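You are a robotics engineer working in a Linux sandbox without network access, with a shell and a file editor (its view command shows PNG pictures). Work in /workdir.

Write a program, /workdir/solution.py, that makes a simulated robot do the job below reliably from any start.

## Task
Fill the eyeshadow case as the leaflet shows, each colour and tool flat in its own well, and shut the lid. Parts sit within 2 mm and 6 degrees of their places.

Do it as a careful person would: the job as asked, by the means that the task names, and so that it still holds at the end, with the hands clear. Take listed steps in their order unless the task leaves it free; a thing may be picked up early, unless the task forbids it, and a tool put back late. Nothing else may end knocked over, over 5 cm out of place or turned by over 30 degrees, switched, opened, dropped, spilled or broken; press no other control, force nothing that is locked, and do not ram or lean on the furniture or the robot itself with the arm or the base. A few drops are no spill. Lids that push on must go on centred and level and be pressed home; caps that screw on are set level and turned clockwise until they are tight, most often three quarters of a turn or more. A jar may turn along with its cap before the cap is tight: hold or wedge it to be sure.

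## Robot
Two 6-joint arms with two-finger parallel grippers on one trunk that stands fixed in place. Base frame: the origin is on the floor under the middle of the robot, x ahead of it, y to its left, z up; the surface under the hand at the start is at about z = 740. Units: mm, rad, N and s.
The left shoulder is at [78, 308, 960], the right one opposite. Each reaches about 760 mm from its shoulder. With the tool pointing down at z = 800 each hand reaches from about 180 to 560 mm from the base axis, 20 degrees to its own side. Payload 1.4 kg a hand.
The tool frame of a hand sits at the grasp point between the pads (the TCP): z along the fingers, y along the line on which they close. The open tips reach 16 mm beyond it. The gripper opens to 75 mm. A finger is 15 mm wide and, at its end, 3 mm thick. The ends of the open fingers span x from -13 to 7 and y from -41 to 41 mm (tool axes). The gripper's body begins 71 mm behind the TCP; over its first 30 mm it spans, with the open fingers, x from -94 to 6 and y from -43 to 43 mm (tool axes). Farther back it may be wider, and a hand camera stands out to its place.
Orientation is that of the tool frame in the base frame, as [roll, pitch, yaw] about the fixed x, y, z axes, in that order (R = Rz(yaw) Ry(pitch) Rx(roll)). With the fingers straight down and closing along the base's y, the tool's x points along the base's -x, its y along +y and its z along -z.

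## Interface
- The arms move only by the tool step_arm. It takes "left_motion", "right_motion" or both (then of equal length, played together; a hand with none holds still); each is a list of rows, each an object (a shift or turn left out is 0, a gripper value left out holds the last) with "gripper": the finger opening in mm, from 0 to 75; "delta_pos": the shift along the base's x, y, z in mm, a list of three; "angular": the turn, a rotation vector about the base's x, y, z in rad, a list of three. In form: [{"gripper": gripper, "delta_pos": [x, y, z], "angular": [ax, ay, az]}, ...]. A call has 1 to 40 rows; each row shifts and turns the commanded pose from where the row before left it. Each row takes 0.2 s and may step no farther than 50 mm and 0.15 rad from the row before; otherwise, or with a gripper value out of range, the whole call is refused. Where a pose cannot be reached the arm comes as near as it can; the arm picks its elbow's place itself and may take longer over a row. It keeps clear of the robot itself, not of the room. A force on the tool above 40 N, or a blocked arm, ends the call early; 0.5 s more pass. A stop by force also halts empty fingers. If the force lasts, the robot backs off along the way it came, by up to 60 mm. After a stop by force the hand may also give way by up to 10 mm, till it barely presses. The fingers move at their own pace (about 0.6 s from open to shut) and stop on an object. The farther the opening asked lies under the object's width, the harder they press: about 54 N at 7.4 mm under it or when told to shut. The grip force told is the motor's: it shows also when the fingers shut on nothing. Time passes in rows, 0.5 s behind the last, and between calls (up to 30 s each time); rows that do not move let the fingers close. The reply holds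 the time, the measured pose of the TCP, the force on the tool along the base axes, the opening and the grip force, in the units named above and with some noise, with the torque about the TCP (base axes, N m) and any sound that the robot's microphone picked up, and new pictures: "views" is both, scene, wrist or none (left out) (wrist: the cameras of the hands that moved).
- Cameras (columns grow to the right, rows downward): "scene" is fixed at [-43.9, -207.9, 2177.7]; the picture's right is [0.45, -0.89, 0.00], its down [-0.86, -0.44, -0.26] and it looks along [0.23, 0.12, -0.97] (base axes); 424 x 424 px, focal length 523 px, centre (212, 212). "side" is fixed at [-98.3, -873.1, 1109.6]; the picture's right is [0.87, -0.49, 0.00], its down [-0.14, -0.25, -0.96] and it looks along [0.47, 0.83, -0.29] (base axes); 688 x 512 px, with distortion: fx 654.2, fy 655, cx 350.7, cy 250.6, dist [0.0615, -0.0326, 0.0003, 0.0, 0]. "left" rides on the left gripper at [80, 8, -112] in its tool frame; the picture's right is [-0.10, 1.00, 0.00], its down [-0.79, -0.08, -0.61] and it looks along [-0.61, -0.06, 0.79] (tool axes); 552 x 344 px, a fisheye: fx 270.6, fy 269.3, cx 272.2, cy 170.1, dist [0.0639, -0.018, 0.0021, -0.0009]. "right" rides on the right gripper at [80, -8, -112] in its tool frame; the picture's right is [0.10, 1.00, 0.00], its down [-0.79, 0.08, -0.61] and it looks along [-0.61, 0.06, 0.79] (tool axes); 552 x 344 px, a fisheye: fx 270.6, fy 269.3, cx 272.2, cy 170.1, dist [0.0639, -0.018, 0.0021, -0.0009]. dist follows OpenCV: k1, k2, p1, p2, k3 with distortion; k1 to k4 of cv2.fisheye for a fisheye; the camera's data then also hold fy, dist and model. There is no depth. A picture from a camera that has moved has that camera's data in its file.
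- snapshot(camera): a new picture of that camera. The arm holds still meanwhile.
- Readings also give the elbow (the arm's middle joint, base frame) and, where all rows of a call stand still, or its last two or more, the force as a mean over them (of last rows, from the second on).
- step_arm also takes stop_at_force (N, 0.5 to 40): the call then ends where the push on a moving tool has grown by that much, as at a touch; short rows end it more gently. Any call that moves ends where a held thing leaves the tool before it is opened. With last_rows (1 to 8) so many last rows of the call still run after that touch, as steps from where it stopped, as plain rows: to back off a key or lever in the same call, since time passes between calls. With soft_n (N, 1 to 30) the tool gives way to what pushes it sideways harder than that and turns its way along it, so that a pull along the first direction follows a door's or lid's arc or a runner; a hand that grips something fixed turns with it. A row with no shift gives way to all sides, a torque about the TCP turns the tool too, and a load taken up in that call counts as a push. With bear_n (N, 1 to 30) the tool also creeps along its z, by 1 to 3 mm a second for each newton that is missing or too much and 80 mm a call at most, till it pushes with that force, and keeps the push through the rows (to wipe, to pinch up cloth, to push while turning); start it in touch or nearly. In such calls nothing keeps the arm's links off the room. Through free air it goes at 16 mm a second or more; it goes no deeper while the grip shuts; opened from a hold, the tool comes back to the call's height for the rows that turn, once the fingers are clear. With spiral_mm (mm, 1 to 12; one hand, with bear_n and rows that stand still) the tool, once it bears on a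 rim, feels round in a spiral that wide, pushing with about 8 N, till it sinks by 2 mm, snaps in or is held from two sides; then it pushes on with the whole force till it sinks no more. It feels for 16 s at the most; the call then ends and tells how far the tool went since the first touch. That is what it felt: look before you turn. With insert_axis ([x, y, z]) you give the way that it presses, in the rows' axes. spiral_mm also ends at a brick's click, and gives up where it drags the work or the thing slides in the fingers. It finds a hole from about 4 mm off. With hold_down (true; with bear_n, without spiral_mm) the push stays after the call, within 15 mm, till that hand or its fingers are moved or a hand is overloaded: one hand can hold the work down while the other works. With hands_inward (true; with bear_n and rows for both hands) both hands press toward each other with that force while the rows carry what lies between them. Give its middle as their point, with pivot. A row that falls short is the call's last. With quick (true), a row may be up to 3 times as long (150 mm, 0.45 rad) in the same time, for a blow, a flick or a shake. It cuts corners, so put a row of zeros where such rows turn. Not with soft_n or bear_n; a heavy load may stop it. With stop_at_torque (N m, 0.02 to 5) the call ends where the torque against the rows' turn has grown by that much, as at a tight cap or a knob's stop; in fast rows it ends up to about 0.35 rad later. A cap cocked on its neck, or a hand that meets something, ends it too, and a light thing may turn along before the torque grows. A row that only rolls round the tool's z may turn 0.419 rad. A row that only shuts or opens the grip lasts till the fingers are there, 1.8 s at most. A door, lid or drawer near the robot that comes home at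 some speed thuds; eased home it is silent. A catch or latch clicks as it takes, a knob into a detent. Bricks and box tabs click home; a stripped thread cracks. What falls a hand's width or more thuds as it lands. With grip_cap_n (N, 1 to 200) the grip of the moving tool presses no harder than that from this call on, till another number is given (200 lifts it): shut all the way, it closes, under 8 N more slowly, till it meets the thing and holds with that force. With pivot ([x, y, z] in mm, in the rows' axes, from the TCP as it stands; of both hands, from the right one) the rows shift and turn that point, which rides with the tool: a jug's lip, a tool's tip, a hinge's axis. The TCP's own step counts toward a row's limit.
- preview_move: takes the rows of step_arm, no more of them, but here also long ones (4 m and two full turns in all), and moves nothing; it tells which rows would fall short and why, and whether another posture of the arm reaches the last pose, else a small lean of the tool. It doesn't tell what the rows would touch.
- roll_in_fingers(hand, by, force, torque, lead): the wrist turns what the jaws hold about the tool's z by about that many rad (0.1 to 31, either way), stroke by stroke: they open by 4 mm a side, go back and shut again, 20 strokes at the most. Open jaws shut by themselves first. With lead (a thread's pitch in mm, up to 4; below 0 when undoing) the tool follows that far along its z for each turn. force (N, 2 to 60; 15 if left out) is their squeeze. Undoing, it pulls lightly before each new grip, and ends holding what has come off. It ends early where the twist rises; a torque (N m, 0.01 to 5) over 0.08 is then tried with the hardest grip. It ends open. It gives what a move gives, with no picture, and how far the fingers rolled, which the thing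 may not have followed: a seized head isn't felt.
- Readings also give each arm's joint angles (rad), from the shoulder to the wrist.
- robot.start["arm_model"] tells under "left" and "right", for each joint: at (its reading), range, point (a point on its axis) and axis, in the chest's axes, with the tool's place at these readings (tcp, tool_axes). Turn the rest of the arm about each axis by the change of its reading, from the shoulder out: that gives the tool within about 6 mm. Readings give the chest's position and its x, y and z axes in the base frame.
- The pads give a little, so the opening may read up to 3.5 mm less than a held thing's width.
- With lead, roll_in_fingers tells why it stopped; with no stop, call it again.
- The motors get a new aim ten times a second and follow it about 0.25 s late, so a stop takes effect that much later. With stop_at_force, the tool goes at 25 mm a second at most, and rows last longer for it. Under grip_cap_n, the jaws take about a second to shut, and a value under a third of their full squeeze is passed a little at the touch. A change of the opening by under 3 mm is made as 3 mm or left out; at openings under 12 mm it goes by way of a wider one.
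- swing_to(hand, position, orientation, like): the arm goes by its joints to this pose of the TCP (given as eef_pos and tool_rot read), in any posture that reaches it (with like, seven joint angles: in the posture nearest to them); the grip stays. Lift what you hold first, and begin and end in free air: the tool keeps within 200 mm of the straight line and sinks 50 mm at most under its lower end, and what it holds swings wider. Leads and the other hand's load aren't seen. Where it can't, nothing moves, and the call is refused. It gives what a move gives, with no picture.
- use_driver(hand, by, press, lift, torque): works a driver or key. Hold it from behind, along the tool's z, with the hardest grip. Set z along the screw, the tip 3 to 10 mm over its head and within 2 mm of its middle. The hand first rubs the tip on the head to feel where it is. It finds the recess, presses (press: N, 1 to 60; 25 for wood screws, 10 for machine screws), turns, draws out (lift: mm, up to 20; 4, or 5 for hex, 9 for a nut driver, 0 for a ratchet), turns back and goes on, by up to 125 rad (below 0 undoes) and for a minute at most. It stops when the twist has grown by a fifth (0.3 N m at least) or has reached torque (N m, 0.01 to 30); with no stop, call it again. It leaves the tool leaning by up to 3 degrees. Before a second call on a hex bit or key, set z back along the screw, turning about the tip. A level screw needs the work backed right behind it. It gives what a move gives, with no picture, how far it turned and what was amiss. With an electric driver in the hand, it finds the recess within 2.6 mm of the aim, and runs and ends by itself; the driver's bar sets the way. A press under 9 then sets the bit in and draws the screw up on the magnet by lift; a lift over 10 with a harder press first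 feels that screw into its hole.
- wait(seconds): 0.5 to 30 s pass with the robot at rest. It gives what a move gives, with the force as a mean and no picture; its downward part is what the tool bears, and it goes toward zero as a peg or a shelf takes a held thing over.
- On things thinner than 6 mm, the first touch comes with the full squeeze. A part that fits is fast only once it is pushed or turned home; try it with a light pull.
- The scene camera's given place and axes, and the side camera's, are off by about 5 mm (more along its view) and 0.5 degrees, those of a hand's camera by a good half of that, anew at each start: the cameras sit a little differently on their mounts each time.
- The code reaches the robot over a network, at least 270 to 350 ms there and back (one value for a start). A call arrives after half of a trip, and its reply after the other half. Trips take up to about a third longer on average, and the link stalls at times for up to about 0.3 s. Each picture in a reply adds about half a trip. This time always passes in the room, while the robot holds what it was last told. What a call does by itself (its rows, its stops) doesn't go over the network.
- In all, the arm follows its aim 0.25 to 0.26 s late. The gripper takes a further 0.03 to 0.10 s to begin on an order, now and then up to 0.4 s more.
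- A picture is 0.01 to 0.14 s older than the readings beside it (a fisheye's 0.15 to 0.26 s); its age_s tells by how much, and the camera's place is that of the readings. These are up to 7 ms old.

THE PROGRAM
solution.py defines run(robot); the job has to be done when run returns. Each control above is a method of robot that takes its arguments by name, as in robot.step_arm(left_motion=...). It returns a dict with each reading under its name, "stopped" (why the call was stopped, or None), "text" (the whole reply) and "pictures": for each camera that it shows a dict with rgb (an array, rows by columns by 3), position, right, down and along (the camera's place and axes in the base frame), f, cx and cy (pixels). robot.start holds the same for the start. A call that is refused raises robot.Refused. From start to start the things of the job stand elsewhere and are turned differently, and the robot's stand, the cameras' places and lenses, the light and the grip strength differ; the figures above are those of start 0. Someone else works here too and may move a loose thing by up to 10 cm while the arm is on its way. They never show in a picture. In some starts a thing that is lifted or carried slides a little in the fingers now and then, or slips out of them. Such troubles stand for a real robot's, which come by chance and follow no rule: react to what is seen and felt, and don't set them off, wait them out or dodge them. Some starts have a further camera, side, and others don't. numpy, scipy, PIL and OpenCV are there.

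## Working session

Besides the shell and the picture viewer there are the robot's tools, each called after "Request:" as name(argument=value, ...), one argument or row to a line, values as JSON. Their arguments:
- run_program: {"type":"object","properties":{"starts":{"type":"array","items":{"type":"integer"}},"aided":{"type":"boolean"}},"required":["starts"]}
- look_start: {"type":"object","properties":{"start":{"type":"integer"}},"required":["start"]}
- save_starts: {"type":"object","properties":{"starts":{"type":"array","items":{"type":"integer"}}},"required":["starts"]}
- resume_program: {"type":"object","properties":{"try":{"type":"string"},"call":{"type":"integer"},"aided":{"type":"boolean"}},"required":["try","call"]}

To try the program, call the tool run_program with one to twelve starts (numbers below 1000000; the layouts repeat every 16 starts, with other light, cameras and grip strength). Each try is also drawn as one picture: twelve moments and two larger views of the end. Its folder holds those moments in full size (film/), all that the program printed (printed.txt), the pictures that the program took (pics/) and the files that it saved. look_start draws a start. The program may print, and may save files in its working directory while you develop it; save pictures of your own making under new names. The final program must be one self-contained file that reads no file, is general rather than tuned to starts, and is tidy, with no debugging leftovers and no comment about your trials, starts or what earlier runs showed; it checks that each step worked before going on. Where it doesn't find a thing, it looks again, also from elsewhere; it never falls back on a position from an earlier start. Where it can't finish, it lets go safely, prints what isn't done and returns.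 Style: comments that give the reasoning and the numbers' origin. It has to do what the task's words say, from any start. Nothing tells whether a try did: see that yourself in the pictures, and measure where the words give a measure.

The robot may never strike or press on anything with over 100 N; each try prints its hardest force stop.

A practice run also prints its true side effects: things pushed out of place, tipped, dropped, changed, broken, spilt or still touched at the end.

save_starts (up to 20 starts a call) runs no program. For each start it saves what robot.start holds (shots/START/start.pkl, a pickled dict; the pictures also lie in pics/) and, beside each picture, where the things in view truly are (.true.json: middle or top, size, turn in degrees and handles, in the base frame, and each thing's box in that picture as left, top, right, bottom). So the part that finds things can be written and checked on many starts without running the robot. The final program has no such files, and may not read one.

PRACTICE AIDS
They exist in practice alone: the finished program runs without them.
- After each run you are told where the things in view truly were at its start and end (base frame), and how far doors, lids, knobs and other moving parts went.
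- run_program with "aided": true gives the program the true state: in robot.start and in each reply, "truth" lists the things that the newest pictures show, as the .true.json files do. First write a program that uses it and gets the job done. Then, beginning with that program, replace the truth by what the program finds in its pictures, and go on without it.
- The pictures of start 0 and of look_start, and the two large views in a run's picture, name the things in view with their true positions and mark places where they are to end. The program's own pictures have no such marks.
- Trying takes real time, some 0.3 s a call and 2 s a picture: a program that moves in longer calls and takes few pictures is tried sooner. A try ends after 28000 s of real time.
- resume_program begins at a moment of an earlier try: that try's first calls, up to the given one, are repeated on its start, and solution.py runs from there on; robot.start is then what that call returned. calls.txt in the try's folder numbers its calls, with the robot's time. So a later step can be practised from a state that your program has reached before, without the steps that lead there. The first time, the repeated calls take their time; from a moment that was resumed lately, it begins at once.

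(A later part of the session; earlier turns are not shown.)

```bash
cd /workdir && ls dev runs && wc -l dev/p*.py
```

```text
dev:
ba.pkl
build.py
cal.pkl
cam.py
caseba.py
devtail.py
ex3.py
ex4.py
exh.py
exhead.py
fba.py
fing.py
kfit.py
kin.py
lib.py
mkviews.py
mont.py
p1_core.py
p2_model.py
p3_arm.py
p4_pans.py
p5_room.py
p6_move.py
p7_plan.py
p8_job.py
prof.py
rows.pkl
t_cal.py
t_cal2.py
t_joint.py
t_pan.py
t_plan.py
t_rows.py
t_tmp.py
views.pkl

runs:
002_start0
003_start0
004_start1
004_start10
004_start14
004_start2
005_start0
006_start0
  229 dev/p1_core.py
  128 dev/p2_model.py
  188 dev/p3_arm.py
  215 dev/p4_pans.py
   64 dev/p5_room.py
  139 dev/p6_move.py
  137 dev/p7_plan.py
  310 dev/p8_job.py
   21 dev/prof.py
 1431 total
```

```bash
cd /workdir && cat dev/p1_core.py dev/p2_model.py
```

```text
"""Fill the eyeshadow case as its leaflet shows and shut the lid."""
import cv2
import numpy as np
from scipy import ndimage as ndi
from scipy.spatial.transform import Rotation

cv2.setNumThreads(1)
UP = np.array([0.0, 0.0, 1.0])
HANDS = ("left", "right")
rad = np.radians


# ---------------------------------------------------------------- small geometry

def unit(v):
    v = np.asarray(v, float)
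    return v / np.maximum(np.linalg.norm(v, axis=-1, keepdims=True), 1e-12)


def turn(w):
    """Rotation matrix of a rotation vector."""
    return cv2.Rodrigues(np.asarray(w, float))[0]


def turn_of(R):
    """Rotation vector of a rotation matrix."""
    return Rotation.from_matrix(R).as_rotvec()


def wrap(a, period=2 * np.pi):
    return (a + period / 2) % period - period / 2


def heading(a):
    return np.array([np.cos(a), np.sin(a), 0.0])


def tool_axes(yaw, pitch=0.0):
    """Fingers down, camera toward -heading(yaw); pitch swings the tips ahead along the heading."""
    return turn([0, 0, yaw]) @ turn([0, -pitch, 0]) @ np.diag([-1.0, 1.0, -1.0])


def solve(residual, x, spread, noise, soft, rounds=2):
    """Least squares with a zero-mean prior of the given spread; misfits beyond `soft` count less (Cauchy)."""
    x, prior = np.array(x, float), 1 / np.square(spread)
    for _ in range(rounds):
        r = residual(x)
        J = np.stack([(residual(x + 1e-3 * e) - r) / 1e-3 for e in np.eye(len(x))], 1)
        step = np.zeros(len(x))
        for scale in (4 * soft, 2 * soft, soft, soft, soft):
            w = 1 / (1 + ((r + J @ step) / scale) ** 2) / np.square(noise)
            step = -np.linalg.solve(J.T @ (J * w[:, None]) + np.diag(prior), J.T @ (w * r) + prior * x)
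        x += step
    return x


# ---------------------------------------------------------------- pictures

class View:
    """A picture with its lens model and the place (p) and axes (R) of its camera."""

    def __init__(self, picture):
        self.rgb = np.asarray(picture["rgb"], np.float32)
        self.grey = self.rgb.mean(2)
        self.p = np.array(picture["position"], float)
        u, _, vt = np.linalg.svd(np.array([picture[k] for k in ("right", "down", "along")], float).T)
        self.R = u @ vt
        self.f = np.array([picture["f"], picture.get("fy", picture["f"])], float)
        self.c = np.array([picture["cx"], picture["cy"]], float)
        self.fisheye = picture.get("model") == "fisheye"
        self.k = np.array(picture.get("dist", np.zeros(5)), float)
        self.hidden = np.zeros(self.grey.shape, np.uint8)

    def stretch(self, s):
        """Radial distortion factor for a squared angle (fisheye) or a squared tangent."""
        k = self.k
        if self.fisheye:
            return 1 + s * (k[0] + s * (k[1] + s * (k[2] + s * k[3])))
        return 1 + np.minimum(s, 1) * (k[0] + np.minimum(s, 1) * k[1])

    def pixel(self, X, p=None, R=None):
        d = (np.asarray(X, float) - (self.p if p is None else p)) @ (self.R if R is None else R)
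        r = np.hypot(d[..., 0], d[..., 1]) + 1e-9
        t = np.arctan2(r, d[..., 2])
        t = np.minimum(t, 1.7) if self.fisheye else np.tan(np.minimum(t, 1.4))
        return d[..., :2] * (t * self.stretch(t * t) / r)[..., None] * self.f + self.c

    def ray(self, uv):
        a = (np.asarray(uv, float) - self.c) / self.f
        bent = t = np.linalg.norm(a, axis=-1) + 1e-9
        for _ in range(8):
            t = bent / self.stretch(t * t)
        t = t if self.fisheye else np.arctan(t)
        return np.concatenate([a * (np.sin(t) / bent)[..., None], np.cos(t)[..., None]], -1) @ self.R.T

    def on_level(self, uv, z):
        d = self.ray(uv)
        return self.p + d * ((z - self.p[2]) / np.minimum(d[..., 2], -1e-3))[..., None]

    def sample(self, image, uv):
        uv = np.asarray(uv, np.float32)
        flat = uv.reshape(-1, 2)
        rows = -(-len(flat) // 1024)
        grid = np.resize(flat, (max(rows, 1) * 1024, 2)).reshape(-1, 1024, 2)
        out = cv2.remap(image, grid, None, cv2.INTER_CUBIC, borderMode=cv2.BORDER_REPLICATE)
        return out.reshape(-1, *image.shape[2:])[:len(flat)].reshape(uv.shape[:-1] + image.shape[2:])

    def shows(self, uv, margin=4):
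        h, w = self.grey.shape
        u, v = np.round(uv[..., 0]).astype(int), np.round(uv[..., 1]).astype(int)
        inside = (u >= margin) & (u < w - margin) & (v >= margin) & (v < h - margin)
        return inside & (self.hidden[np.clip(v, 0, h - 1), np.clip(u, 0, w - 1)] == 0)


# ---------------------------------------------------------------- kinematics

class Chain:
    """One arm: a swivel, three parallel pitch joints, a sideways wrist joint and a roll."""
    USED = [0, 1, 3, 4, 5, 6]  # the third of the seven reported joints does not exist on this arm

    def __init__(self, model, chest, axes):
        self.at = np.array(model["at"], float)[self.USED]
        self.range = np.array(model["range"], float)[self.USED]
        self.point = np.array(model["point"], float)[self.USED] @ axes + chest
        self.axis = unit(np.array(model["axis"], float)[self.USED] @ axes)
        self.tcp = np.array(model["tcp"], float) @ axes + chest
        u, _, vt = np.linalg.svd((np.array(model["tool_axes"], float) @ axes).T)
        self.R = u @ vt
        self.base = self.point[0]
        # The last two axes meet in a point that rides with the tool.
        s = np.linalg.lstsq(np.c_[self.axis[4], -self.axis[5]], self.point[5] - self.point[4], rcond=None)[0]
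        wrist = self.point[4] + s[0] * self.axis[4]
        self.wrist = (wrist - self.tcp) @ self.R
        self.hand = np.linalg.norm(wrist - self.point[3])
        self.upper, self.fore = np.linalg.norm(np.diff(self.point[1:4], axis=0), axis=1)
        self.shoulder = np.array([np.linalg.norm((self.point[1] - self.base)[:2]), self.point[1, 2]])
        side = np.cross(UP, unit((wrist - self.base) * [1, 1, 0]))
        self.sense = np.sign([self.axis[0] @ UP, *(self.axis[1:4] @ side),
                              self.axis[4] @ np.cross(side, self.R[:, 2]), self.axis[5] @ self.R[:, 2]])
        self.zero = self.angles(self.tcp, self.R)[0]

    def forward(self, q):
        R, t = np.eye(3), np.zeros(3)
        for point, axis, angle in zip(self.point, self.axis, q - self.at):
            Q = turn(axis * angle)
            R, t = R @ Q, t + R @ (point - Q @ point)
        return R @ self.tcp + t, R @ self.R

    def angles(self, p, R):
        """Link angles for a pose, and by how many mm the stretched arm would outreach it."""
        wrist = p + R @ self.wrist - self.base * [1, 1, 0]
        swivel = np.arctan2(wrist[1], wrist[0])
        x, _, z = (turn([0, 0, -swivel]) @ R).T
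        hand = np.arctan2(-z[0], -z[2])
        along = np.array([-np.sin(hand), 0, -np.cos(hand)])
        across = np.array([along[2], 0, -along[0]])
        sideways = np.arctan2(-z[1], z @ along)
        roll = np.arctan2(x @ np.cross(z, across), x @ across)
        r, h = np.array([np.hypot(*wrist[:2]), wrist[2]]) - self.hand * along[::2] - self.shoulder
        d = np.hypot(r, h)
        a, b = self.upper, self.fore
        elbow = np.arccos(np.clip((d * d - a * a - b * b) / (2 * a * b), -1, 1))
        upper = np.arctan2(r, h) - np.arctan2(b * np.sin(elbow), a + b * np.cos(elbow))
        return np.array([swivel, upper, elbow, hand - upper - elbow, sideways, roll]), a + b - d

    def inverse(self, p, R):
        angles, spare = self.angles(p, R)
        return self.at + (angles - self.zero) * self.sense, spare


# ---------------------------------------------------------------- edges

def trace(start, end, outward, count):
    """Points along a straight edge, as rows of place, direction and the way to its bright side."""
    start, end = np.array(start, float), np.array(end, float)
    share = (np.arange(count)[:, None] + 0.5) / count
    return np.stack(np.broadcast_arrays(start + share * (end - start), unit(end - start), outward), 1)


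def across(view, edge):
    """Pixels of edge points and the picture's directions across the edge, toward its bright side."""
    uv = view.pixel(edge[:, 0])
    n = unit(view.pixel(edge[:, 0] + 0.1 * edge[:, 1]) - uv)[:, ::-1] * [1, -1]
    return uv, n * np.sign(((view.pixel(edge[:, 0] + 0.1 * edge[:, 2]) - uv) * n).sum(1, keepdims=True))


def profiles(view, image, uv, n, reach):
    """The image along each direction in quarter pixels, averaged over three pixels' width."""
    s = np.arange(-reach - 1, reach + 1.01, 0.25)
    t = n[:, ::-1] * [1, -1]
    at = uv[:, None] + n[:, None] * s[:, None]
    return s, sum(view.sample(image, at + k * t[:, None]) for k in (-1, 0, 1)) / 3


def peaks(s, score):
    """Where each row of scores is highest, between samples, and that height (0 if it is at an end)."""
    k = score[:, 4:-4].argmax(1) + 4
    a, b, c = (score[np.arange(len(k)), k + i] for i in (-1, 0, 1))
    return s[k] + 0.125 * (a - c) / np.minimum(a - 2 * b + c, -1e-6), b * (k > 4) * (k < len(s) - 5)


def find_steps(view, edge, reach):
    """The dark-to-bright steps within `reach` pixels of an edge: model points, pixels found, normals."""
    uv, n = across(view, edge)
    seen = view.shows(uv - n * min(reach, 4)) & view.shows(uv + n * min(reach, 4))
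    edge, uv, n = edge[seen], uv[seen], n[seen]
    s, grey = profiles(view, view.grey, uv, n, reach)
    offset, slope = peaks(s, 4 * ndi.gaussian_filter1d(grey, 2.0, axis=1, order=1))
    good = slope > 0.06 * grey.mean(1)
    return edge[good, 0], (uv + n * offset[:, None])[good], n[good]


def match(view, outlines, xs, ys, yaws, gap):
    """The shift and turn of some (image, edge) pairs that best puts dark inside the edges and light outside."""
    shifts = np.array([(x, y, 0) for x in xs for y in ys], np.float32)
    best = (-np.inf,)
    for yaw in yaws:
        score = 0
        for image, edge in outlines:
            uv = [view.pixel((edge[:, 0] + d * edge[:, 2]) @ turn([0, 0, yaw]).T + shifts[:, None]) for d in (-gap, gap)]
            inner, outer = (view.sample(image, at) for at in uv)
            contrast = np.clip((outer - inner) / (np.abs(outer) + 5), -0.4, 0.4) / 0.4
            score = score + (contrast * view.shows(uv[0]) * view.shows(uv[1])).mean(1) / len(outlines)
        best = max(best, (score.max(), yaw, int(score.argmax())))
    return shifts[best[2]].astype(float), best[1], best[0]


def around(middle, span, step):
    return middle + step * np.arange(-(span // step), span // step + 1)


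# ---------------------------------------------------------------- the things, as measured in the hand cameras

# All places are in the case's frame: origin in the middle of its top, x toward the hinge, y to the left.
CASE = np.array([80.4, 134.75])  # half sizes
BOARD = np.array([[-109.5, -342.3], [218.5, 342.3]])  # corners
WELL_Z, BOARD_Z, TABLE_Z = -3.8, -7.6, -19.6
PAN_HEIGHT = 9.0
LEAFLET, LEAN = (424.0, 304.0), rad(60)


def outside(xy, low, high):
    """Distance of points from a rectangle, below zero inside it."""
    d = np.maximum(low - xy[..., :2], xy[..., :2] - high)
    return np.minimum(d.max(-1), 0) + np.linalg.norm(np.maximum(d, 0), axis=-1)


def ground(xy, grow=0.0):
    """Height of case, board or table under points, with their edges moved out by `grow`."""
    return np.where(outside(xy, -CASE, CASE) < grow, 0.0, np.where(outside(xy, *BOARD) < grow, BOARD_Z, TABLE_Z))


class Shape:
    """A pan: its half sizes, and the outline of the powder, which ends `rim` short of them."""

    def __init__(self, length, width, rim):
        self.round = length == width
        self.half = np.array([length, width]) / 2
        self.face = self.half - rim
        self.moments = self.face / (2 if self.round else np.sqrt(3))
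        self.area = self.face.prod() * (np.pi if self.round else 4)
        if self.round:
            out = np.array([heading(a) for a in np.arange(48) * np.pi / 24])
            self.edge = np.stack([out * self.face[0], np.cross(UP, out), out], 1)
            self.corners = out[::2] * self.half[0]
        else:
            sides = []
            for axis in (0, 1):
                for sign in (-1, 1):
                    out, run = sign * np.eye(3)[axis], np.eye(3)[1 - axis] * (self.face[1 - axis] - 2)
                    sides.append(trace(out * self.face[axis] - run, out * self.face[axis] + run, out, 10 + 8 * axis))
            self.edge = np.concatenate(sides)
            self.corners = np.array([[x, y, 0] for x in (-1, 0, 1) for y in (-1, 0, 1) if x or y]) * [*self.half, 0]

    def distance(self, X, p, R):
        """Distance of points from a pan whose face has this pose."""
        local = (X - p) @ R
        side = np.hypot(local[..., 0], local[..., 1]) - self.half[0] if self.round else outside(local, -self.half, self.half)
        return np.maximum(side, np.abs(local[..., 2] + PAN_HEIGHT / 2) - PAN_HEIGHT / 2)

    def hull(self, p, R):
        """Points round the top and the bottom of a pan whose face has this pose."""
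        return p + np.concatenate([self.corners, self.corners - PAN_HEIGHT * UP]) @ R.T


ROUND, DEEP = Shape(27, 27, 0.6), Shape(49, 28, 0.65)

# The leaflet's view from above, row by row from the hinge and from left to right: each row's shape, x and pitch,
# and each powder's red, green and blue as multiples of the board's grey.
ROWS = [(DEEP, 55.2, 63.45, {"pearl": (1.45, 1.38, 1.27), "champagne": (1.3, 1.07, 0.78), "rose": (1.37, 0.97, 0.98),
                             "bronze": (1.0, 0.62, 0.41)}),
        (ROUND, 11.95, 42.3, {"white": (1.5, 1.49, 1.48), "yellow": (1.42, 1.19, 0.24), "orange": (1.5, 0.76, 0.28),
                              "red": (1.2, 0.27, 0.3), "pink": (1.52, 0.87, 1.14), "purple": (0.68, 0.38, 0.97)}),
        (ROUND, -31.3, 42.3, {"green": (0.47, 0.91, 0.39), "teal": (0.19, 0.93, 0.95), "blue": (0.32, 0.55, 1.15),
                              "grey": (0.84, 0.85, 0.91), "brown": (0.68, 0.44, 0.28), "black": (0.22, 0.21, 0.22)})]
SHAPE = {name: shape for shape, _, _, row in ROWS for name in row}
COLOUR = {name: np.array(colour) for *_, row in ROWS for name, colour in row.items()}
WELL = {name: np.array([x, pitch * ((len(row) - 1) / 2 - k), WELL_Z + PAN_HEIGHT])
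        for _, x, pitch, row in ROWS for k, name in enumerate(row)}
# What else has a pan's outline: the bare metal of one that lies face down, and an empty well.
OTHERS = {"metal": np.array([1.0, 0.98, 0.95]), "well": np.array([0.36, 0.35, 0.36])}


def case_outline(camera):
    """The dark case against the board: a wall that faces the camera shows its foot, the others their top."""
    sides = []
    for axis in (0, 1):
        for sign in (-1, 1):
            out, run = sign * np.eye(3)[axis], np.eye(3)[1 - axis] * (CASE[1 - axis] - 10)
            middle = out * CASE[axis] + UP * BOARD_Z * (camera @ out > CASE[axis])
            sides.append(trace(middle - run, middle + run, out, int(CASE[1 - axis] / 2.5)))
    return np.concatenate(sides)


def frame_outline(corners, count):
    """The edges of a flat four-cornered thing."""
    corners = np.array(corners, float)
    return np.concatenate([trace(a, b, unit((a + b) / 2 - corners.mean(0)), count)
                           for a, b in zip(corners, np.roll(corners, -1, 0))])


def find_station(picture):
    """From the scene camera: the case's place and yaw in the base frame, the leaflet's in the case's, a score."""
    view = View(picture)
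    view.p[2] -= 740 - TABLE_Z
    tint = 100 * (view.rgb[..., 0] - view.rgb[..., 2]) / (view.grey + 10)
    # Board and leaflet are grey and white on a table of warm wood.
    warmth = cv2.GaussianBlur(np.maximum(tint - np.percentile(tint, 10), 0) + 5, (0, 0), 0.8)
    (x0, y0), (x1, y1) = BOARD
    board = frame_outline([[x, y, BOARD_Z] for x, y in ((x0, y0), (x1, y0), (x1, y1), (x0, y1))], 9)
    outlines = [(view.grey, case_outline(np.zeros(3))[::6]), (warmth, board)]
    p, yaw, _ = match(view, outlines, around(450, 230, 12), around(0, 360, 12), around(0, 0.5, 0.07), 12)
    p, yaw, score = match(view, outlines, around(p[0], 16, 2), around(p[1], 16, 2), around(yaw, 0.07, 0.01), 4)
    back = turn([0, 0, -yaw])
    view.p, view.R = back @ (view.p - p), back @ view.R
    top = LEAFLET[1] * np.array([np.cos(LEAN), 0, np.sin(LEAN)])
    sheet = np.array([[0, -1, 0], [0, 1, 0], [0, 1, 0], [0, -1, 0]]) * LEAFLET[0] / 2 + [0 * top, 0 * top, top, top]
    outlines = [(warmth, frame_outline(sheet + UP * TABLE_Z, 12))]
    at, turned, _ = match(view, outlines, around(270, 60, 8), around(0, 120, 8), around(0, 0.4, 0.04), 10)
    at, turned, _ = match(view, outlines, around(at[0], 12, 2), around(at[1], 12, 2), around(turned, 0.05, 0.01), 4)
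    return p + UP * (740 - TABLE_Z), yaw, (at, turned), score


def finger_corners(width, side):
    """Corners of one finger in the tool frame: the tip's three, its back's knee and heel, the pad's heel."""
    corners = [[6.15, 0, 14.4], [6.15, 2.8, 14.4], [-4.3, 0, 14.4], [6.35, 7.47, -12.8], [6.5, 20.7, -45],
               [-53.9, 2.5, -40]]
    return (np.array(corners) + [0, width / 2, 0]) * [1, side, 1]


def finger_outline(width):
    lines = []
    for side in (-1, 1):
        inner, outer, rear, knee, heel, pad = finger_corners(width, side)
        lines += [trace(inner, outer, UP, 7)[2:5], trace(outer, knee, [0, side, 0], 12)[1:],
                  trace(knee, heel, [0, side, 0], 16), trace(rear - [0, 0.8 * side, 0], pad, [0, -side, 0], 26)[5:]]
    return np.concatenate(lines)
```

```bash
cd /workdir && cat dev/p3_arm.py
```

```text
# ---------------------------------------------------------------- an arm and its camera

class Arm:
    """An arm's readings and what has been learnt of where it truly is.

    The unknowns, with their likely size: the case's place and yaw as this arm sees it, the zero errors of five
    joints (the swivel's is part of the case's place), the sag of three, and the camera's shift and turn on its
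    mount. Angles are in 0.01 rad, so that all are of one order.
    """
    SPREAD = np.array([15, 15, 4, 5] + [2, 2, 4, 4, 4] + [1, 1, 1] + [2.5] * 3 + [0.4] * 3)
    PLAY = np.array([2.5, 0, 0, 0, 1.5, 1.5]) * 1e-3
    FRICTION = np.array([7, 16, 15, 13, 9, 9]) * 1e-3
    # The readings give the camera's place only roughly rounded; this is their mean (place, turn in degrees).
    MOUNT = {"left": ([80.1, 7.9, -112.8], [-28.43, -31.38, 91.77]),
             "right": ([80.0, -7.9, -112.9], [-30.56, -27.72, 81.10])}

    def __init__(self, name, start):
        self.name, self.side = name, 1 if name == "left" else -1
        self.chain = Chain(start["arm_model"][name], np.array(start["chest position"]), np.array(start["chest axes"]))
        self.origin, self.yaw = np.zeros(3), 0.0
        self.errors = np.zeros(len(self.SPREAD))
        self.learnt = self.errors.copy()
        self.board = np.full(3, 128.0)
        self.lag = np.array([-self.FRICTION, self.FRICTION])
        self.motors = None
        self.read(start)
        self.aim, self.opening = self.q.copy(), self.width

    def read(self, reply):
        R = Rotation.from_euler("xyz", reply[self.name + "_tool_rot"]).as_matrix()
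        motors = self.chain.inverse(np.array(reply[self.name + "_eef_pos"], float), R)[0]
        # A link stays behind until its motor has crossed the play.
        self.q = motors if self.motors is None else np.clip(self.q, motors - self.PLAY, motors + self.PLAY)
        self.motors = motors
        self.width, self.squeeze = float(reply[self.name + "_grip_width"]), float(reply[self.name + "_grip_force"])

    def bend(self, q, errors):
        """True less read joint angles: the zero errors, and sag that grows with each link's lever."""
        links = np.cumsum(((q - self.chain.at) * self.chain.sense + self.chain.zero)[1:4])
        levers = np.cumsum((np.sin(links) * [0.5, 0.5, 0.5])[::-1])[::-1]
        return 0.01 * np.r_[0, errors[4:7] + errors[9:12] * levers, errors[7:9]]

    def pose(self, q=None, errors=None):
        """The tool's place and axes in the case's frame."""
        q, errors = self.q if q is None else q, self.errors if errors is None else errors
        p, R = self.chain.forward(q + self.bend(q, errors))
        back = turn([0, 0, -self.yaw - 0.01 * errors[3]])
        return back @ (p - self.origin - errors[:3]), back @ R

    def joints(self, p, R):
        """The readings at which the tool has this pose, and the reach to spare there."""
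        forth = turn([0, 0, self.yaw + 0.01 * self.errors[3]])
        q, spare = self.chain.inverse(forth @ p + self.origin + self.errors[:3], forth @ R)
        return q - self.bend(q - self.bend(q, self.errors), self.errors), spare

    def mount(self, errors=None):
        errors = self.errors if errors is None else errors
        place, turned = self.MOUNT[self.name]
        return place + errors[12:15], turn(0.01 * errors[15:18]) @ turn(rad(turned))

    def camera(self, q, errors=None):
        (p, R), (place, axes) = self.pose(q, errors), self.mount(errors)
        return p + R @ place, R @ axes

    def view(self, picture):
        """A picture just taken, placed in the case's frame, with the gripper masked."""
        view = View(picture)
        view.q, view.width = self.q.copy(), self.width
        self.place(view)
        board = board_colour(view)
        view.board = self.board = self.board if board is None else board
        return view

    def place(self, view, margin=3):
        view.p, view.R = self.camera(view.q)
        view.hidden[:] = 0
        shapes = [np.array([[7, y, z] for y in (-48, 0, 48) for z in (-100, -57)])]
        for side in (-1, 1):
            inner, outer, rear, knee, heel, pad = finger_corners(view.width, side)
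            down = np.array([0, side * 7, -18])
            shapes += [[inner, outer, rear, knee, (rear + pad) / 2],
                       [knee, (rear + pad) / 2, pad, pad + [-20, 0, -22], heel, heel + down, heel + [0, 0, -50]]]
        for shape in shapes:
            uv = view.pixel(np.array(shape), *self.mount())
            cv2.fillConvexPoly(view.hidden, cv2.convexHull(np.round(uv).astype(np.int32)), 1)
        view.hidden = cv2.dilate(view.hidden, np.ones((2 * margin + 1,) * 2, np.uint8))

    def calibrate(self, case_views, finger_views, reaches):
        """Fit the unknowns to the case's outline and to the fingers' own; gives the misfit on the case in px."""
        for reach in reaches:
            fingers, cases = [], []
            for view in finger_views:
                view.p, view.R = self.mount()
                view.hidden[:] = 0
                fingers.append((view, *find_steps(view, finger_outline(view.width), min(reach, 3))))
            for view in case_views:
                self.place(view)
                cases.append((view, *find_steps(view, case_outline(view.p), reach)))

            def misfit(errors):
                # The joints' play blurs the case's evidence, the fingers' is sharp: it is weighted fourfold.
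                mount = self.mount(errors)
                return np.concatenate(
                    [((v.pixel(X, *self.camera(v.q, errors)) - uv) * n).sum(1) for v, X, uv, n in cases]
                    + [4 * ((v.pixel(X, *mount) - uv) * n).sum(1) for v, X, uv, n in fingers])

            self.errors = solve(misfit, self.errors, self.SPREAD, 4.0, max(1.5, reach / 4), rounds=1)
        return np.median(np.abs(misfit(self.errors)[:sum(len(c[1]) for c in cases)])) if cases else 0.0

    def trim(self, view):
        """Take up the last millimetre from the case's outline in one picture, for the moves that follow it."""
        spread = np.array([1.2, 1.2, 0.8, 0.15, 0.15, 0.15, 0.2, 0.2, 0.2])
        change = np.zeros(len(spread))
        for reach in (5, 2.5):
            X, uv, n = find_steps(view, case_outline(view.p), reach)
            change = solve(lambda d: ((view.pixel(X, *self.camera(view.q, self.learnt + np.r_[d, np.zeros(9)])) - uv) * n).sum(1),
                           change, spread, 1.0, 0.5, rounds=1)
            self.errors = self.learnt + np.r_[change, np.zeros(9)]
            view.p, view.R = self.camera(view.q)

    def base(self):
        return turn([0, 0, -self.yaw - 0.01 * self.errors[3]]) @ (self.chain.base - self.origin - self.errors[:3])

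    def bearing(self, p):
        return np.arctan2(*(p - self.base())[1::-1])

    def effort(self, p, R):
        """How awkward a pose is: infinite out of reach, growing near the ends of the reach and of the joints."""
        q, spare = self.joints(p, R)
        room = np.minimum(q - self.chain.range[:, 0], self.chain.range[:, 1] - q).min()
        if spare < 2 or room < 0.06:
            return np.inf
        return (max(0, 1 - spare / 30) ** 2 * 3 + max(0, 1 - room / 0.4) ** 2 * 3 + 0.15 * q[5] ** 2
                + (np.arccos(np.clip(-R[2, 2], -1, 1)) / 0.6) ** 2)

    def nearest(self, p, R):
        """Joints for a pose, drawn in toward the base as far as the reach demands."""
        for _ in range(4):
            q, spare = self.joints(p, R)
            if spare >= 1.5:
                break
            p = p - (2 - spare) * 1.1 * heading(self.bearing(p))
        return np.clip(q, self.chain.range[:, 0] + 0.03, self.chain.range[:, 1] - 0.03)

    def lead(self, change, share=1.0):
        """How far beyond a goal the aim must lie for friction to let each joint get there."""
        return share * np.where(change > 0, self.lag[1], self.lag[0]) * np.tanh(np.abs(change) / 0.002)

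    def rows(self, aims):
        """The rows of step_arm that lead from the present aim through these."""
        poses = [self.chain.forward(q) for q in [self.aim, *aims]]
        return [{"delta_pos": (b[0] - a[0]).tolist(), "angular": turn_of(b[1] @ a[1].T).tolist(), "gripper": self.opening}
                for a, b in zip(poses, poses[1:])]

    def paced(self, corners, speed):
        """Aims along a polygon in joint space, starting and ending gently; `speed` is the top one in mm a row."""
        fine = np.concatenate([np.linspace(a, b, 8, endpoint=False) for a, b in zip([self.aim, *corners], corners)] + [corners[-1:]])
        poses = [self.chain.forward(q) for q in fine]
        steps = [max(np.linalg.norm(b[0] - a[0]) / speed, np.linalg.norm(turn_of(b[1] @ a[1].T)) / min(0.13, speed / 150), 1e-6)
                 for a, b in zip(poses, poses[1:])]
        way = np.r_[0, np.cumsum(steps)]
        count = int(np.ceil(way[-1] + min(3, 2 * np.sqrt(way[-1]))))
        pace = np.minimum(np.minimum(np.arange(count), np.arange(count)[::-1]) + 0.5, 3)
        marks = np.cumsum(pace) / pace.sum() * way[-1]
        return np.array([np.interp(marks, way, joint) for joint in fine.T]).T

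    def find_fingers(self, view):
        """Slide the mount till the fingers' outline lies on that in the picture, then fit it."""
        edge, best = finger_outline(view.width), (-np.inf, None)
        for dx in np.arange(-9, 9.1, 1.5):
            for dy in np.arange(-8, 8.1):
                self.errors[12:14] = dx, dy
                view.p, view.R = self.mount()
                uv, n = across(view, edge)
                contrast = view.sample(view.grey, uv + 2 * n) - view.sample(view.grey, uv - 2 * n)
                best = max(best, (np.minimum(contrast, 40).sum(), (dx, dy)))
        self.errors[12:14] = best[1]
        self.calibrate([], [view], (3, 3))

    def find_case(self, view, span):
        """Shift and turn the case till its outline has dark inside and light outside."""
        self.place(view, 6)
        outline = [(cv2.GaussianBlur(view.grey, (0, 0), 2), case_outline(view.p)[::2])]
        shift, yaw, _ = match(view, outline, around(0, span, 4), around(0, span, 4), around(0, span / 400, 0.02), 5)
        self.errors[:3] += turn([0, 0, self.yaw + 0.01 * self.errors[3]]) @ shift
        self.errors[3] += 100 * yaw
```

```bash
cd /workdir && cat dev/p4_pans.py dev/p5_room.py
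```

```text
# ---------------------------------------------------------------- finding pans

# Brightness, and two colour differences that count double: the metal round the powder has every brightness.
OPPONENT = np.array([[1, 1, 1], [3, -3, 0], [1.7, 1.7, -3.4]], np.float32).T / 3


def board_colour(view):
    """The grey board's colour in this picture, against which all others are taken; None if it is not in sight."""
    x, y = np.meshgrid(np.arange(-100, 215, 12.0), np.arange(-330, 335, 12.0))
    X = np.stack([x.ravel(), y.ravel(), np.full(x.size, BOARD_Z)], 1)
    X = X[(np.abs(X[:, 1]) > CASE[1] + 12) | (X[:, 0] < -CASE[0] - 8)]
    uv = view.pixel(X)
    seen = view.shows(uv, 8) & (unit(X - view.p)[:, 2] < -0.4)
    return np.median(view.sample(view.rgb, uv[seen]), axis=0) if seen.sum() > 20 else None


def patches(view):
    """Outlines of evenly coloured, convex patches that could be a pan's face."""
    smooth = cv2.GaussianBlur(np.sqrt(view.rgb + 8), (0, 0), 1.0) @ OPPONENT
    slope = np.sqrt((cv2.Sobel(smooth, -1, 1, 0) ** 2 + cv2.Sobel(smooth, -1, 0, 1) ** 2).sum(2))
    found = []
    for level in np.percentile(slope, 35) * np.array([9, 5.5, 3.6, 2.6, 2.0]):
        even = cv2.morphologyEx(((slope < level) & (view.hidden == 0)).astype(np.uint8), cv2.MORPH_OPEN, np.ones((3, 3)))
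        _, labels, stats, middles = cv2.connectedComponentsWithStats(even, connectivity=4)
        spots = view.on_level(middles, BOARD_Z)
        mm = np.linalg.norm(spots - view.p, axis=1) / view.f[0]
        area = stats[:, 4] * mm ** 2
        for k in np.nonzero((stats[:, 4] > 25) & (area > 60) & (area < 2000) & (mm < 2))[0]:
            x, y, w, h, count = stats[k]
            hull = cv2.convexHull(np.argwhere(labels[y:y + h, x:x + w] == k)[:, ::-1].astype(np.int32))[:, 0] + [x, y]
            if count > 0.85 * cv2.contourArea(hull) and all(np.linalg.norm(middles[k] - m) > 2.5 for m, _ in found):
                # The slope at an edge is some two pixels wide.
                ring = 2.2 * np.array([heading(a)[:2] for a in np.arange(12) * np.pi / 6])
                found.append((middles[k], cv2.convexHull((hull[:, None] + ring).reshape(-1, 2).astype(np.float32))[:, 0]))
    return [hull for _, hull in found]


def poses_of(view, uv, shape):
    """The poses in which a face of this shape has the outline's middle and second moments."""
    rays = view.ray(uv)
    axis = unit(rays.mean(0))
    right = unit(np.cross(view.R[:, 1], axis))
    frame = np.c_[right, np.cross(axis, right), axis]
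    flat = 1000 * rays @ frame[:, :2] / (rays @ axis)[:, None]
    m = cv2.moments(flat.astype(np.float32))
    middle = np.array([m["m10"], m["m01"]]) / m["m00"]
    sizes, axes = np.linalg.eigh(np.array([[m["mu20"], m["mu11"]], [m["mu11"], m["mu02"]]]) / m["m00"])
    root = axes * np.sqrt(np.maximum(sizes, 1e-3)) @ axes.T
    # Stretched to equal moments a rectangle is a square, whose sides show its turn.
    angle = rad(cv2.minAreaRect(((flat - middle) @ np.linalg.inv(root)).astype(np.float32))[2])
    for spin in (0.0,) if shape.round else (angle, angle + np.pi / 2):
        A = root @ turn([0, 0, spin])[:2, :2] / shape.moments
        _, s, vt = np.linalg.svd(A)
        for sign in (-1, 1):
            long, short = (frame @ np.vstack([A / s[0], sign * np.sqrt(1 - (s[1] / s[0]) ** 2) * vt[1]])).T
            yield view.p + frame @ np.r_[middle, 1000] / s[0], np.c_[long, -short, np.cross(short, long)]


def placed(edge, p, R):
    edge = edge @ R.T
    edge[:, 0] += p
    return edge


class Sight:
    """Where a face's outline runs in one picture: going outward, the first clear step away from its colour."""

    def __init__(self, view, shape, p, R, reach, grow=0.0):
        self.view = view
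        inner = view.pixel(p + np.concatenate([shape.edge[::2, 0] * 0.3, shape.edge[:, 0] * 0.62]) @ R.T)
        inner = view.sample(view.rgb, inner[view.shows(inner, 1)])
        edge = shape.edge.copy()
        edge[:, 0] += grow * edge[:, 2]
        uv, n = across(view, placed(edge, p, R))
        seen = view.shows(uv - n * reach, 2) & view.shows(uv + n * 2, 2)
        self.index, self.uv, self.n = np.zeros(0, int), uv[:0], n[:0]
        self.shown, self.colour, self.grain, self.rim = seen.mean(), np.ones(3), np.inf, 0.0
        if len(inner) < 12 or seen.sum() < 8:
            return
        self.colour = np.median(inner, axis=0)
        self.grain = np.median(np.linalg.norm((inner - self.colour) @ OPPONENT, axis=1))
        s, rgb = profiles(view, view.rgb, uv[seen], n[seen], reach)
        change = ndi.gaussian_filter1d((rgb - self.colour) @ OPPONENT, 2.0, axis=1)
        slope = 4 * np.gradient(np.linalg.norm(change, axis=2), axis=1)
        least = np.maximum(0.4 * slope.max(1, keepdims=True), 2.5)
        top = (slope >= least) & (slope >= np.roll(slope, -1, 1)) & (slope >= np.roll(slope, 1, 1))
        first = top[:, 2:].argmax(1) + 2
        offset, height = peaks(s, np.where(np.arange(len(s)) <= first[:, None] + 1, slope, 0))
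        good = height >= least[:, 0]
        self.index, self.uv, self.n = np.nonzero(seen)[0][good], (uv[seen] + n[seen] * offset[:, None])[good], n[seen][good]
        if good.any():
            beyond = np.minimum(first + 3, len(s) - 1)
            self.rim = np.median(change[np.arange(len(first)), beyond, 0][good])

    def misfit(self, shape, p, R, grow, shift=0.0):
        edge = shape.edge[self.index]
        return ((self.view.pixel(p + (edge[:, 0] + grow * edge[:, 2]) @ R.T) + shift - self.uv) * self.n).sum(1)


class Fit:
    """The pose of a face that best explains some sights, held near (p, R) within `spread` (mm and 0.01 rad)."""

    def __init__(self, shape, sights, p, R, spread, floor=None, grow=0.0, give=0.3):
        def pose(x):
            return p + x[:3], turn(0.01 * x[3:6]) @ R

        def misfit(x):
            # Each earlier picture may be shifted a little: the camera's place is not known as sharply.
            at, axes = pose(x)
            shifts = np.r_[x[7:], 0, 0].reshape(-1, 2)
            out = [s.misfit(shape, at, axes, grow + x[6], d) for s, d in zip(sights, shifts)]
            if floor is not None:
                out.append(np.full(25, 0.2 * (shape.hull(at, axes)[:, 2].min() - floor)))
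            return np.concatenate(out)

        spread = np.r_[spread, give, np.full(2 * len(sights) - 2, 1.2)]
        x = solve(misfit, np.zeros(len(spread)), spread, 0.7, 0.5, rounds=3)
        self.shape, self.sights, (self.p, self.R), self.grow = shape, sights, pose(x), grow + x[6]
        r = misfit(x)
        count = sum(len(s.index) for s in sights)
        shown = sum(s.shown for s in sights) * len(shape.edge)
        self.support = (np.abs(r[:count]) < 0.7).sum() / max(shown, 1)
        self.cost = 0.5 * np.log1p((r / 0.5) ** 2).sum() + 0.8 * (shown - count) + ((x / spread) ** 2).sum()
        self.tilt = np.arccos(np.clip(self.R[2, 2], -1, 1))


FREE = np.array([30, 30, 30, 50, 50, 50])
FLAT = np.array([30, 30, 1.0, 1.0, 1.0, 50])


def levelled(R):
    return turn([0, 0, np.arctan2(R[1, 0], R[0, 0])])


def rest(shape, sights, p, R):
    """The likeliest way in which a pan near this pose rests: flat on a surface, or leaning with its foot on one."""
    eye, fits = sights[-1].view.p, []
    for floor in (TABLE_Z, BOARD_Z, 0.0, WELL_Z):
        for axes, spread in ((levelled(R), FLAT), (R, FREE)):
            flat = spread is FLAT
            rise = -shape.hull(np.zeros(3), axes)[:, 2].min()
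            scale = (floor + rise - eye[2]) / (p[2] - eye[2])
            at = eye + (p - eye) * scale
            hull = shape.hull(at, axes)
            foot = at if flat else hull[hull[:, 2].argmin()]
            surface = 0.0 if floor == WELL_Z else floor
            if abs(scale - 1) > 0.17 or not ground(foot, -4) <= surface <= ground(foot, 4) or (flat and R[2, 2] < 0.9):
                continue
            fit = Fit(shape, sights, at, axes, spread, None if flat else floor)
            hull = shape.hull(fit.p, fit.R)
            # Nothing reaches into the board, and a pan can only lean where there is an edge to lean on.
            fit.cost += max(0, (np.minimum(ground(hull, -2), BOARD_Z) - hull[:, 2]).max() - 1.5) ** 2
            if not flat:
                propped = floor == WELL_Z or (ground(hull, 3).max() > floor and fit.tilt > 0.2)
                fit.cost += 3 if propped or fit.tilt > 1.35 else 9
            fit.floor, fit.flat = floor, flat
            fits.append(fit)
    return min(fits, key=lambda f: f.cost, default=None)


def name_of(shape, colour, tilt=0.0):
    """The name that fits a colour best, and how badly. Shade changes the brightness much, the hue little."""
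    names = {**{n: c for n, c in COLOUR.items() if SHAPE[n] is shape}, **OTHERS}
    known = np.array(list(names.values()))
    shade = np.log(colour.sum() / known.sum(1))
    hue = np.log((colour / np.exp(shade)[:, None] + 0.2) / (known + 0.2))
    misfit = np.hypot(np.linalg.norm(hue, axis=1) / 0.05, (shade + 0.2 * tilt) / (0.16 + 0.08 * tilt))
    return list(names)[misfit.argmin()], misfit.min()


def named(fit):
    sight = fit.sights[-1]
    fit.name, fit.doubt = name_of(fit.shape, sight.colour / sight.view.board, fit.tilt)
    if fit.name in ("black", "well"):
        fit.name = "black" if sight.rim > 0.08 * sight.view.board.mean() and fit.grow < 0.8 else "well"
    fit.doubt += 8 * (1 - fit.support) + np.linalg.norm(fit.p - sight.view.p) / 200
    return fit


def follow(view, shape, p, R, reaches=(3.5, 2.5), spread=FREE):
    """The face near a guessed pose, by its true size; None if its outline is not there."""
    for reach in reaches:
        fit = Fit(shape, [Sight(view, shape, p, R, reach)], p, R, spread, give=0.01)
        p, R = fit.p, fit.R
        if fit.support < 0.4:
            return None
    return fit if fit.support > 0.7 else None


def find_pans(view, near=None, radius=0.0):
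    """All faces in a picture, or those round a place, each as the list of its possible poses, best first."""
    found = []
    for uv in patches(view):
        spot = view.on_level(uv.mean(0), BOARD_Z)
        away = np.linalg.norm(spot - view.p)
        if near is not None and np.linalg.norm((spot - near)[:2]) > radius + 20 or view.p[2] < 0.3 * away:
            continue
        fits = []
        colour = np.median(view.sample(view.rgb, (uv + uv.mean(0)) / 2), axis=0) / view.board
        for shape in (ROUND, DEEP):
            if min(name_of(shape, colour, tilt)[1] for tilt in (0, 1.2)) > 6:
                continue
            for p, R in poses_of(view, uv, shape):
                if abs(np.linalg.norm(p - view.p) / away - 1) < 0.3 and R[2, 2] > -0.3 and unit(view.p - p) @ R[:, 2] > 0.22:
                    fit = follow(view, shape, p, R)
                    if fit and fit.sights[0].shown > 0.6:
                        fits.append(rest(shape, fit.sights, fit.p, fit.R))
        fits = [named(f) for f in fits if f and f.support > 0.7 and unit(view.p - f.p) @ f.R[:, 2] > 0.22]
        fits = sorted((f for f in fits if f.name != "well" and f.doubt < 8), key=lambda f: f.cost / len(f.shape.edge))
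        if fits:
            found.append([f for f in fits if f.shape is fits[0].shape])
    found.sort(key=lambda fits: fits[0].cost)
    return [f for k, f in enumerate(found) if all(np.linalg.norm(f[0].p - g[0].p) > 9 for g in found[:k])]


# ---------------------------------------------------------------- what the hands must keep off

TIP = 16.0
HINGE, LID_LENGTH, LID_OPEN = np.array([83.0, 0, 4.0]), 160.0, rad(150)


def finger_points(width):
    """Points on the fingers, in the tool frame: the tips, the slanting rear edge, the front edge and the back."""
    one = [[x, y, TIP] for x in (6.2, 1, -4.3) for y in (0, 2.8)]
    one += [[-9, 0, 10], [-14, 0, 4], [-14, 4.5, 4], [-29, 0, -13], [-29, 7.5, -13], [-54, 2, -40], [-54, 19, -40]]
    one += [[6.2, 0, 6], [6.2, 4.5, 6], [6.3, 0, -13], [6.3, 7.5, -13], [6.4, 14, -30], [6.5, 21, -45]]
    return np.concatenate([(np.array(one) + [0, width / 2, 0]) * [1, side, 1] for side in (-1, 1)])


def body_points(width):
    """Points on the gripper's body, its motor and the camera on its stalk."""
    half = max(43, width / 2 + 28)
    points = [[x, y, z] for x in (8, -43, -94) for y in (-half, 0, half) for z in (-65, -100)]
    points += [[-44 + x, y, z] for x, y in ((45, 0), (-45, 0), (0, 45), (0, -45)) for z in (-150, -210)]
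    return np.array(points + [[80 + x, y, -112 + z] for x, z in ((-16, 10), (10, 18), (20, -8)) for y in (-22, 22)])


class Room:
    """The fixed things round the case, and the loose ones as last seen."""

    def __init__(self, leaflet, bases):
        self.leaflet, self.bases = leaflet, bases
        self.loose = []
        self.lid_open = True

    def fixed(self, X):
        """Distance of points from leaflet, lid, tool rests, tray and the robot itself."""
        x, y, z = np.moveaxis(X, -1, 0)
        u, v, w = np.moveaxis((X - self.leaflet[0] - UP * TABLE_Z) @ turn([0, 0, self.leaflet[1]]), -1, 0)
        parts = [np.maximum.reduce([w * np.cos(LEAN) - u * np.sin(LEAN), np.abs(v) - LEAFLET[0] / 2, w - LEAFLET[1]]),
                 np.maximum(outside(X, np.array([68, -275]), np.array([190, -192])), z - 5),
                 np.maximum.reduce([y + 368, 85 - x, z - 25]),
                 np.maximum(x - self.bases[0][0] - 95, z - TABLE_Z)]
        parts += [np.hypot(x - b[0], y - b[1]) - 65 for b in self.bases]
        parts.append(np.hypot(x - self.bases[0][0] + 60, y - (self.bases[0][1] + self.bases[1][1]) / 2) - 70)
        if self.lid_open:
            above = (z - HINGE[2]) * -np.cos(LID_OPEN) - (x - HINGE[0]) * np.sin(LID_OPEN)
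            parts.append(np.maximum(outside(X, np.array([HINGE[0], -CASE[1]]), np.array([232, CASE[1]])), above - 3))
        return np.minimum.reduce(parts)

    def gap(self, X, but=None):
        """Distance of points from everything but the ground and the thing at the place `but`."""
        gap = self.fixed(X)
        middle = X.reshape(-1, 3).mean(0)
        span = np.linalg.norm(X - middle, axis=-1).max()
        for fit in self.loose:
            if np.linalg.norm(fit.p - middle) < span + 45 and (but is None or np.linalg.norm(fit.p - but) > 14):
                gap = np.minimum(gap, fit.shape.distance(X, fit.p, fit.R))
        return gap

    def crowding(self, p, R, width, but=None, low=False):
        """A cost for how near a hand comes to things; infinite where it would touch. `low`: the tips work on the ground."""
        fingers, body = (p + points @ R.T for points in (finger_points(width), body_points(width)))
        X = np.concatenate([fingers, body])
        gap = np.minimum(self.gap(X, but), X[:, 2] - ground(X, 3) + np.r_[np.full(len(fingers), 99.0 * low), np.zeros(len(body))])
        tight = min(gap[:len(fingers)].min() + 2, gap[len(fingers):].min() - 2)
        return np.inf if tight < 0 else 6 * max(0, 1 - tight / 9) ** 2
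```

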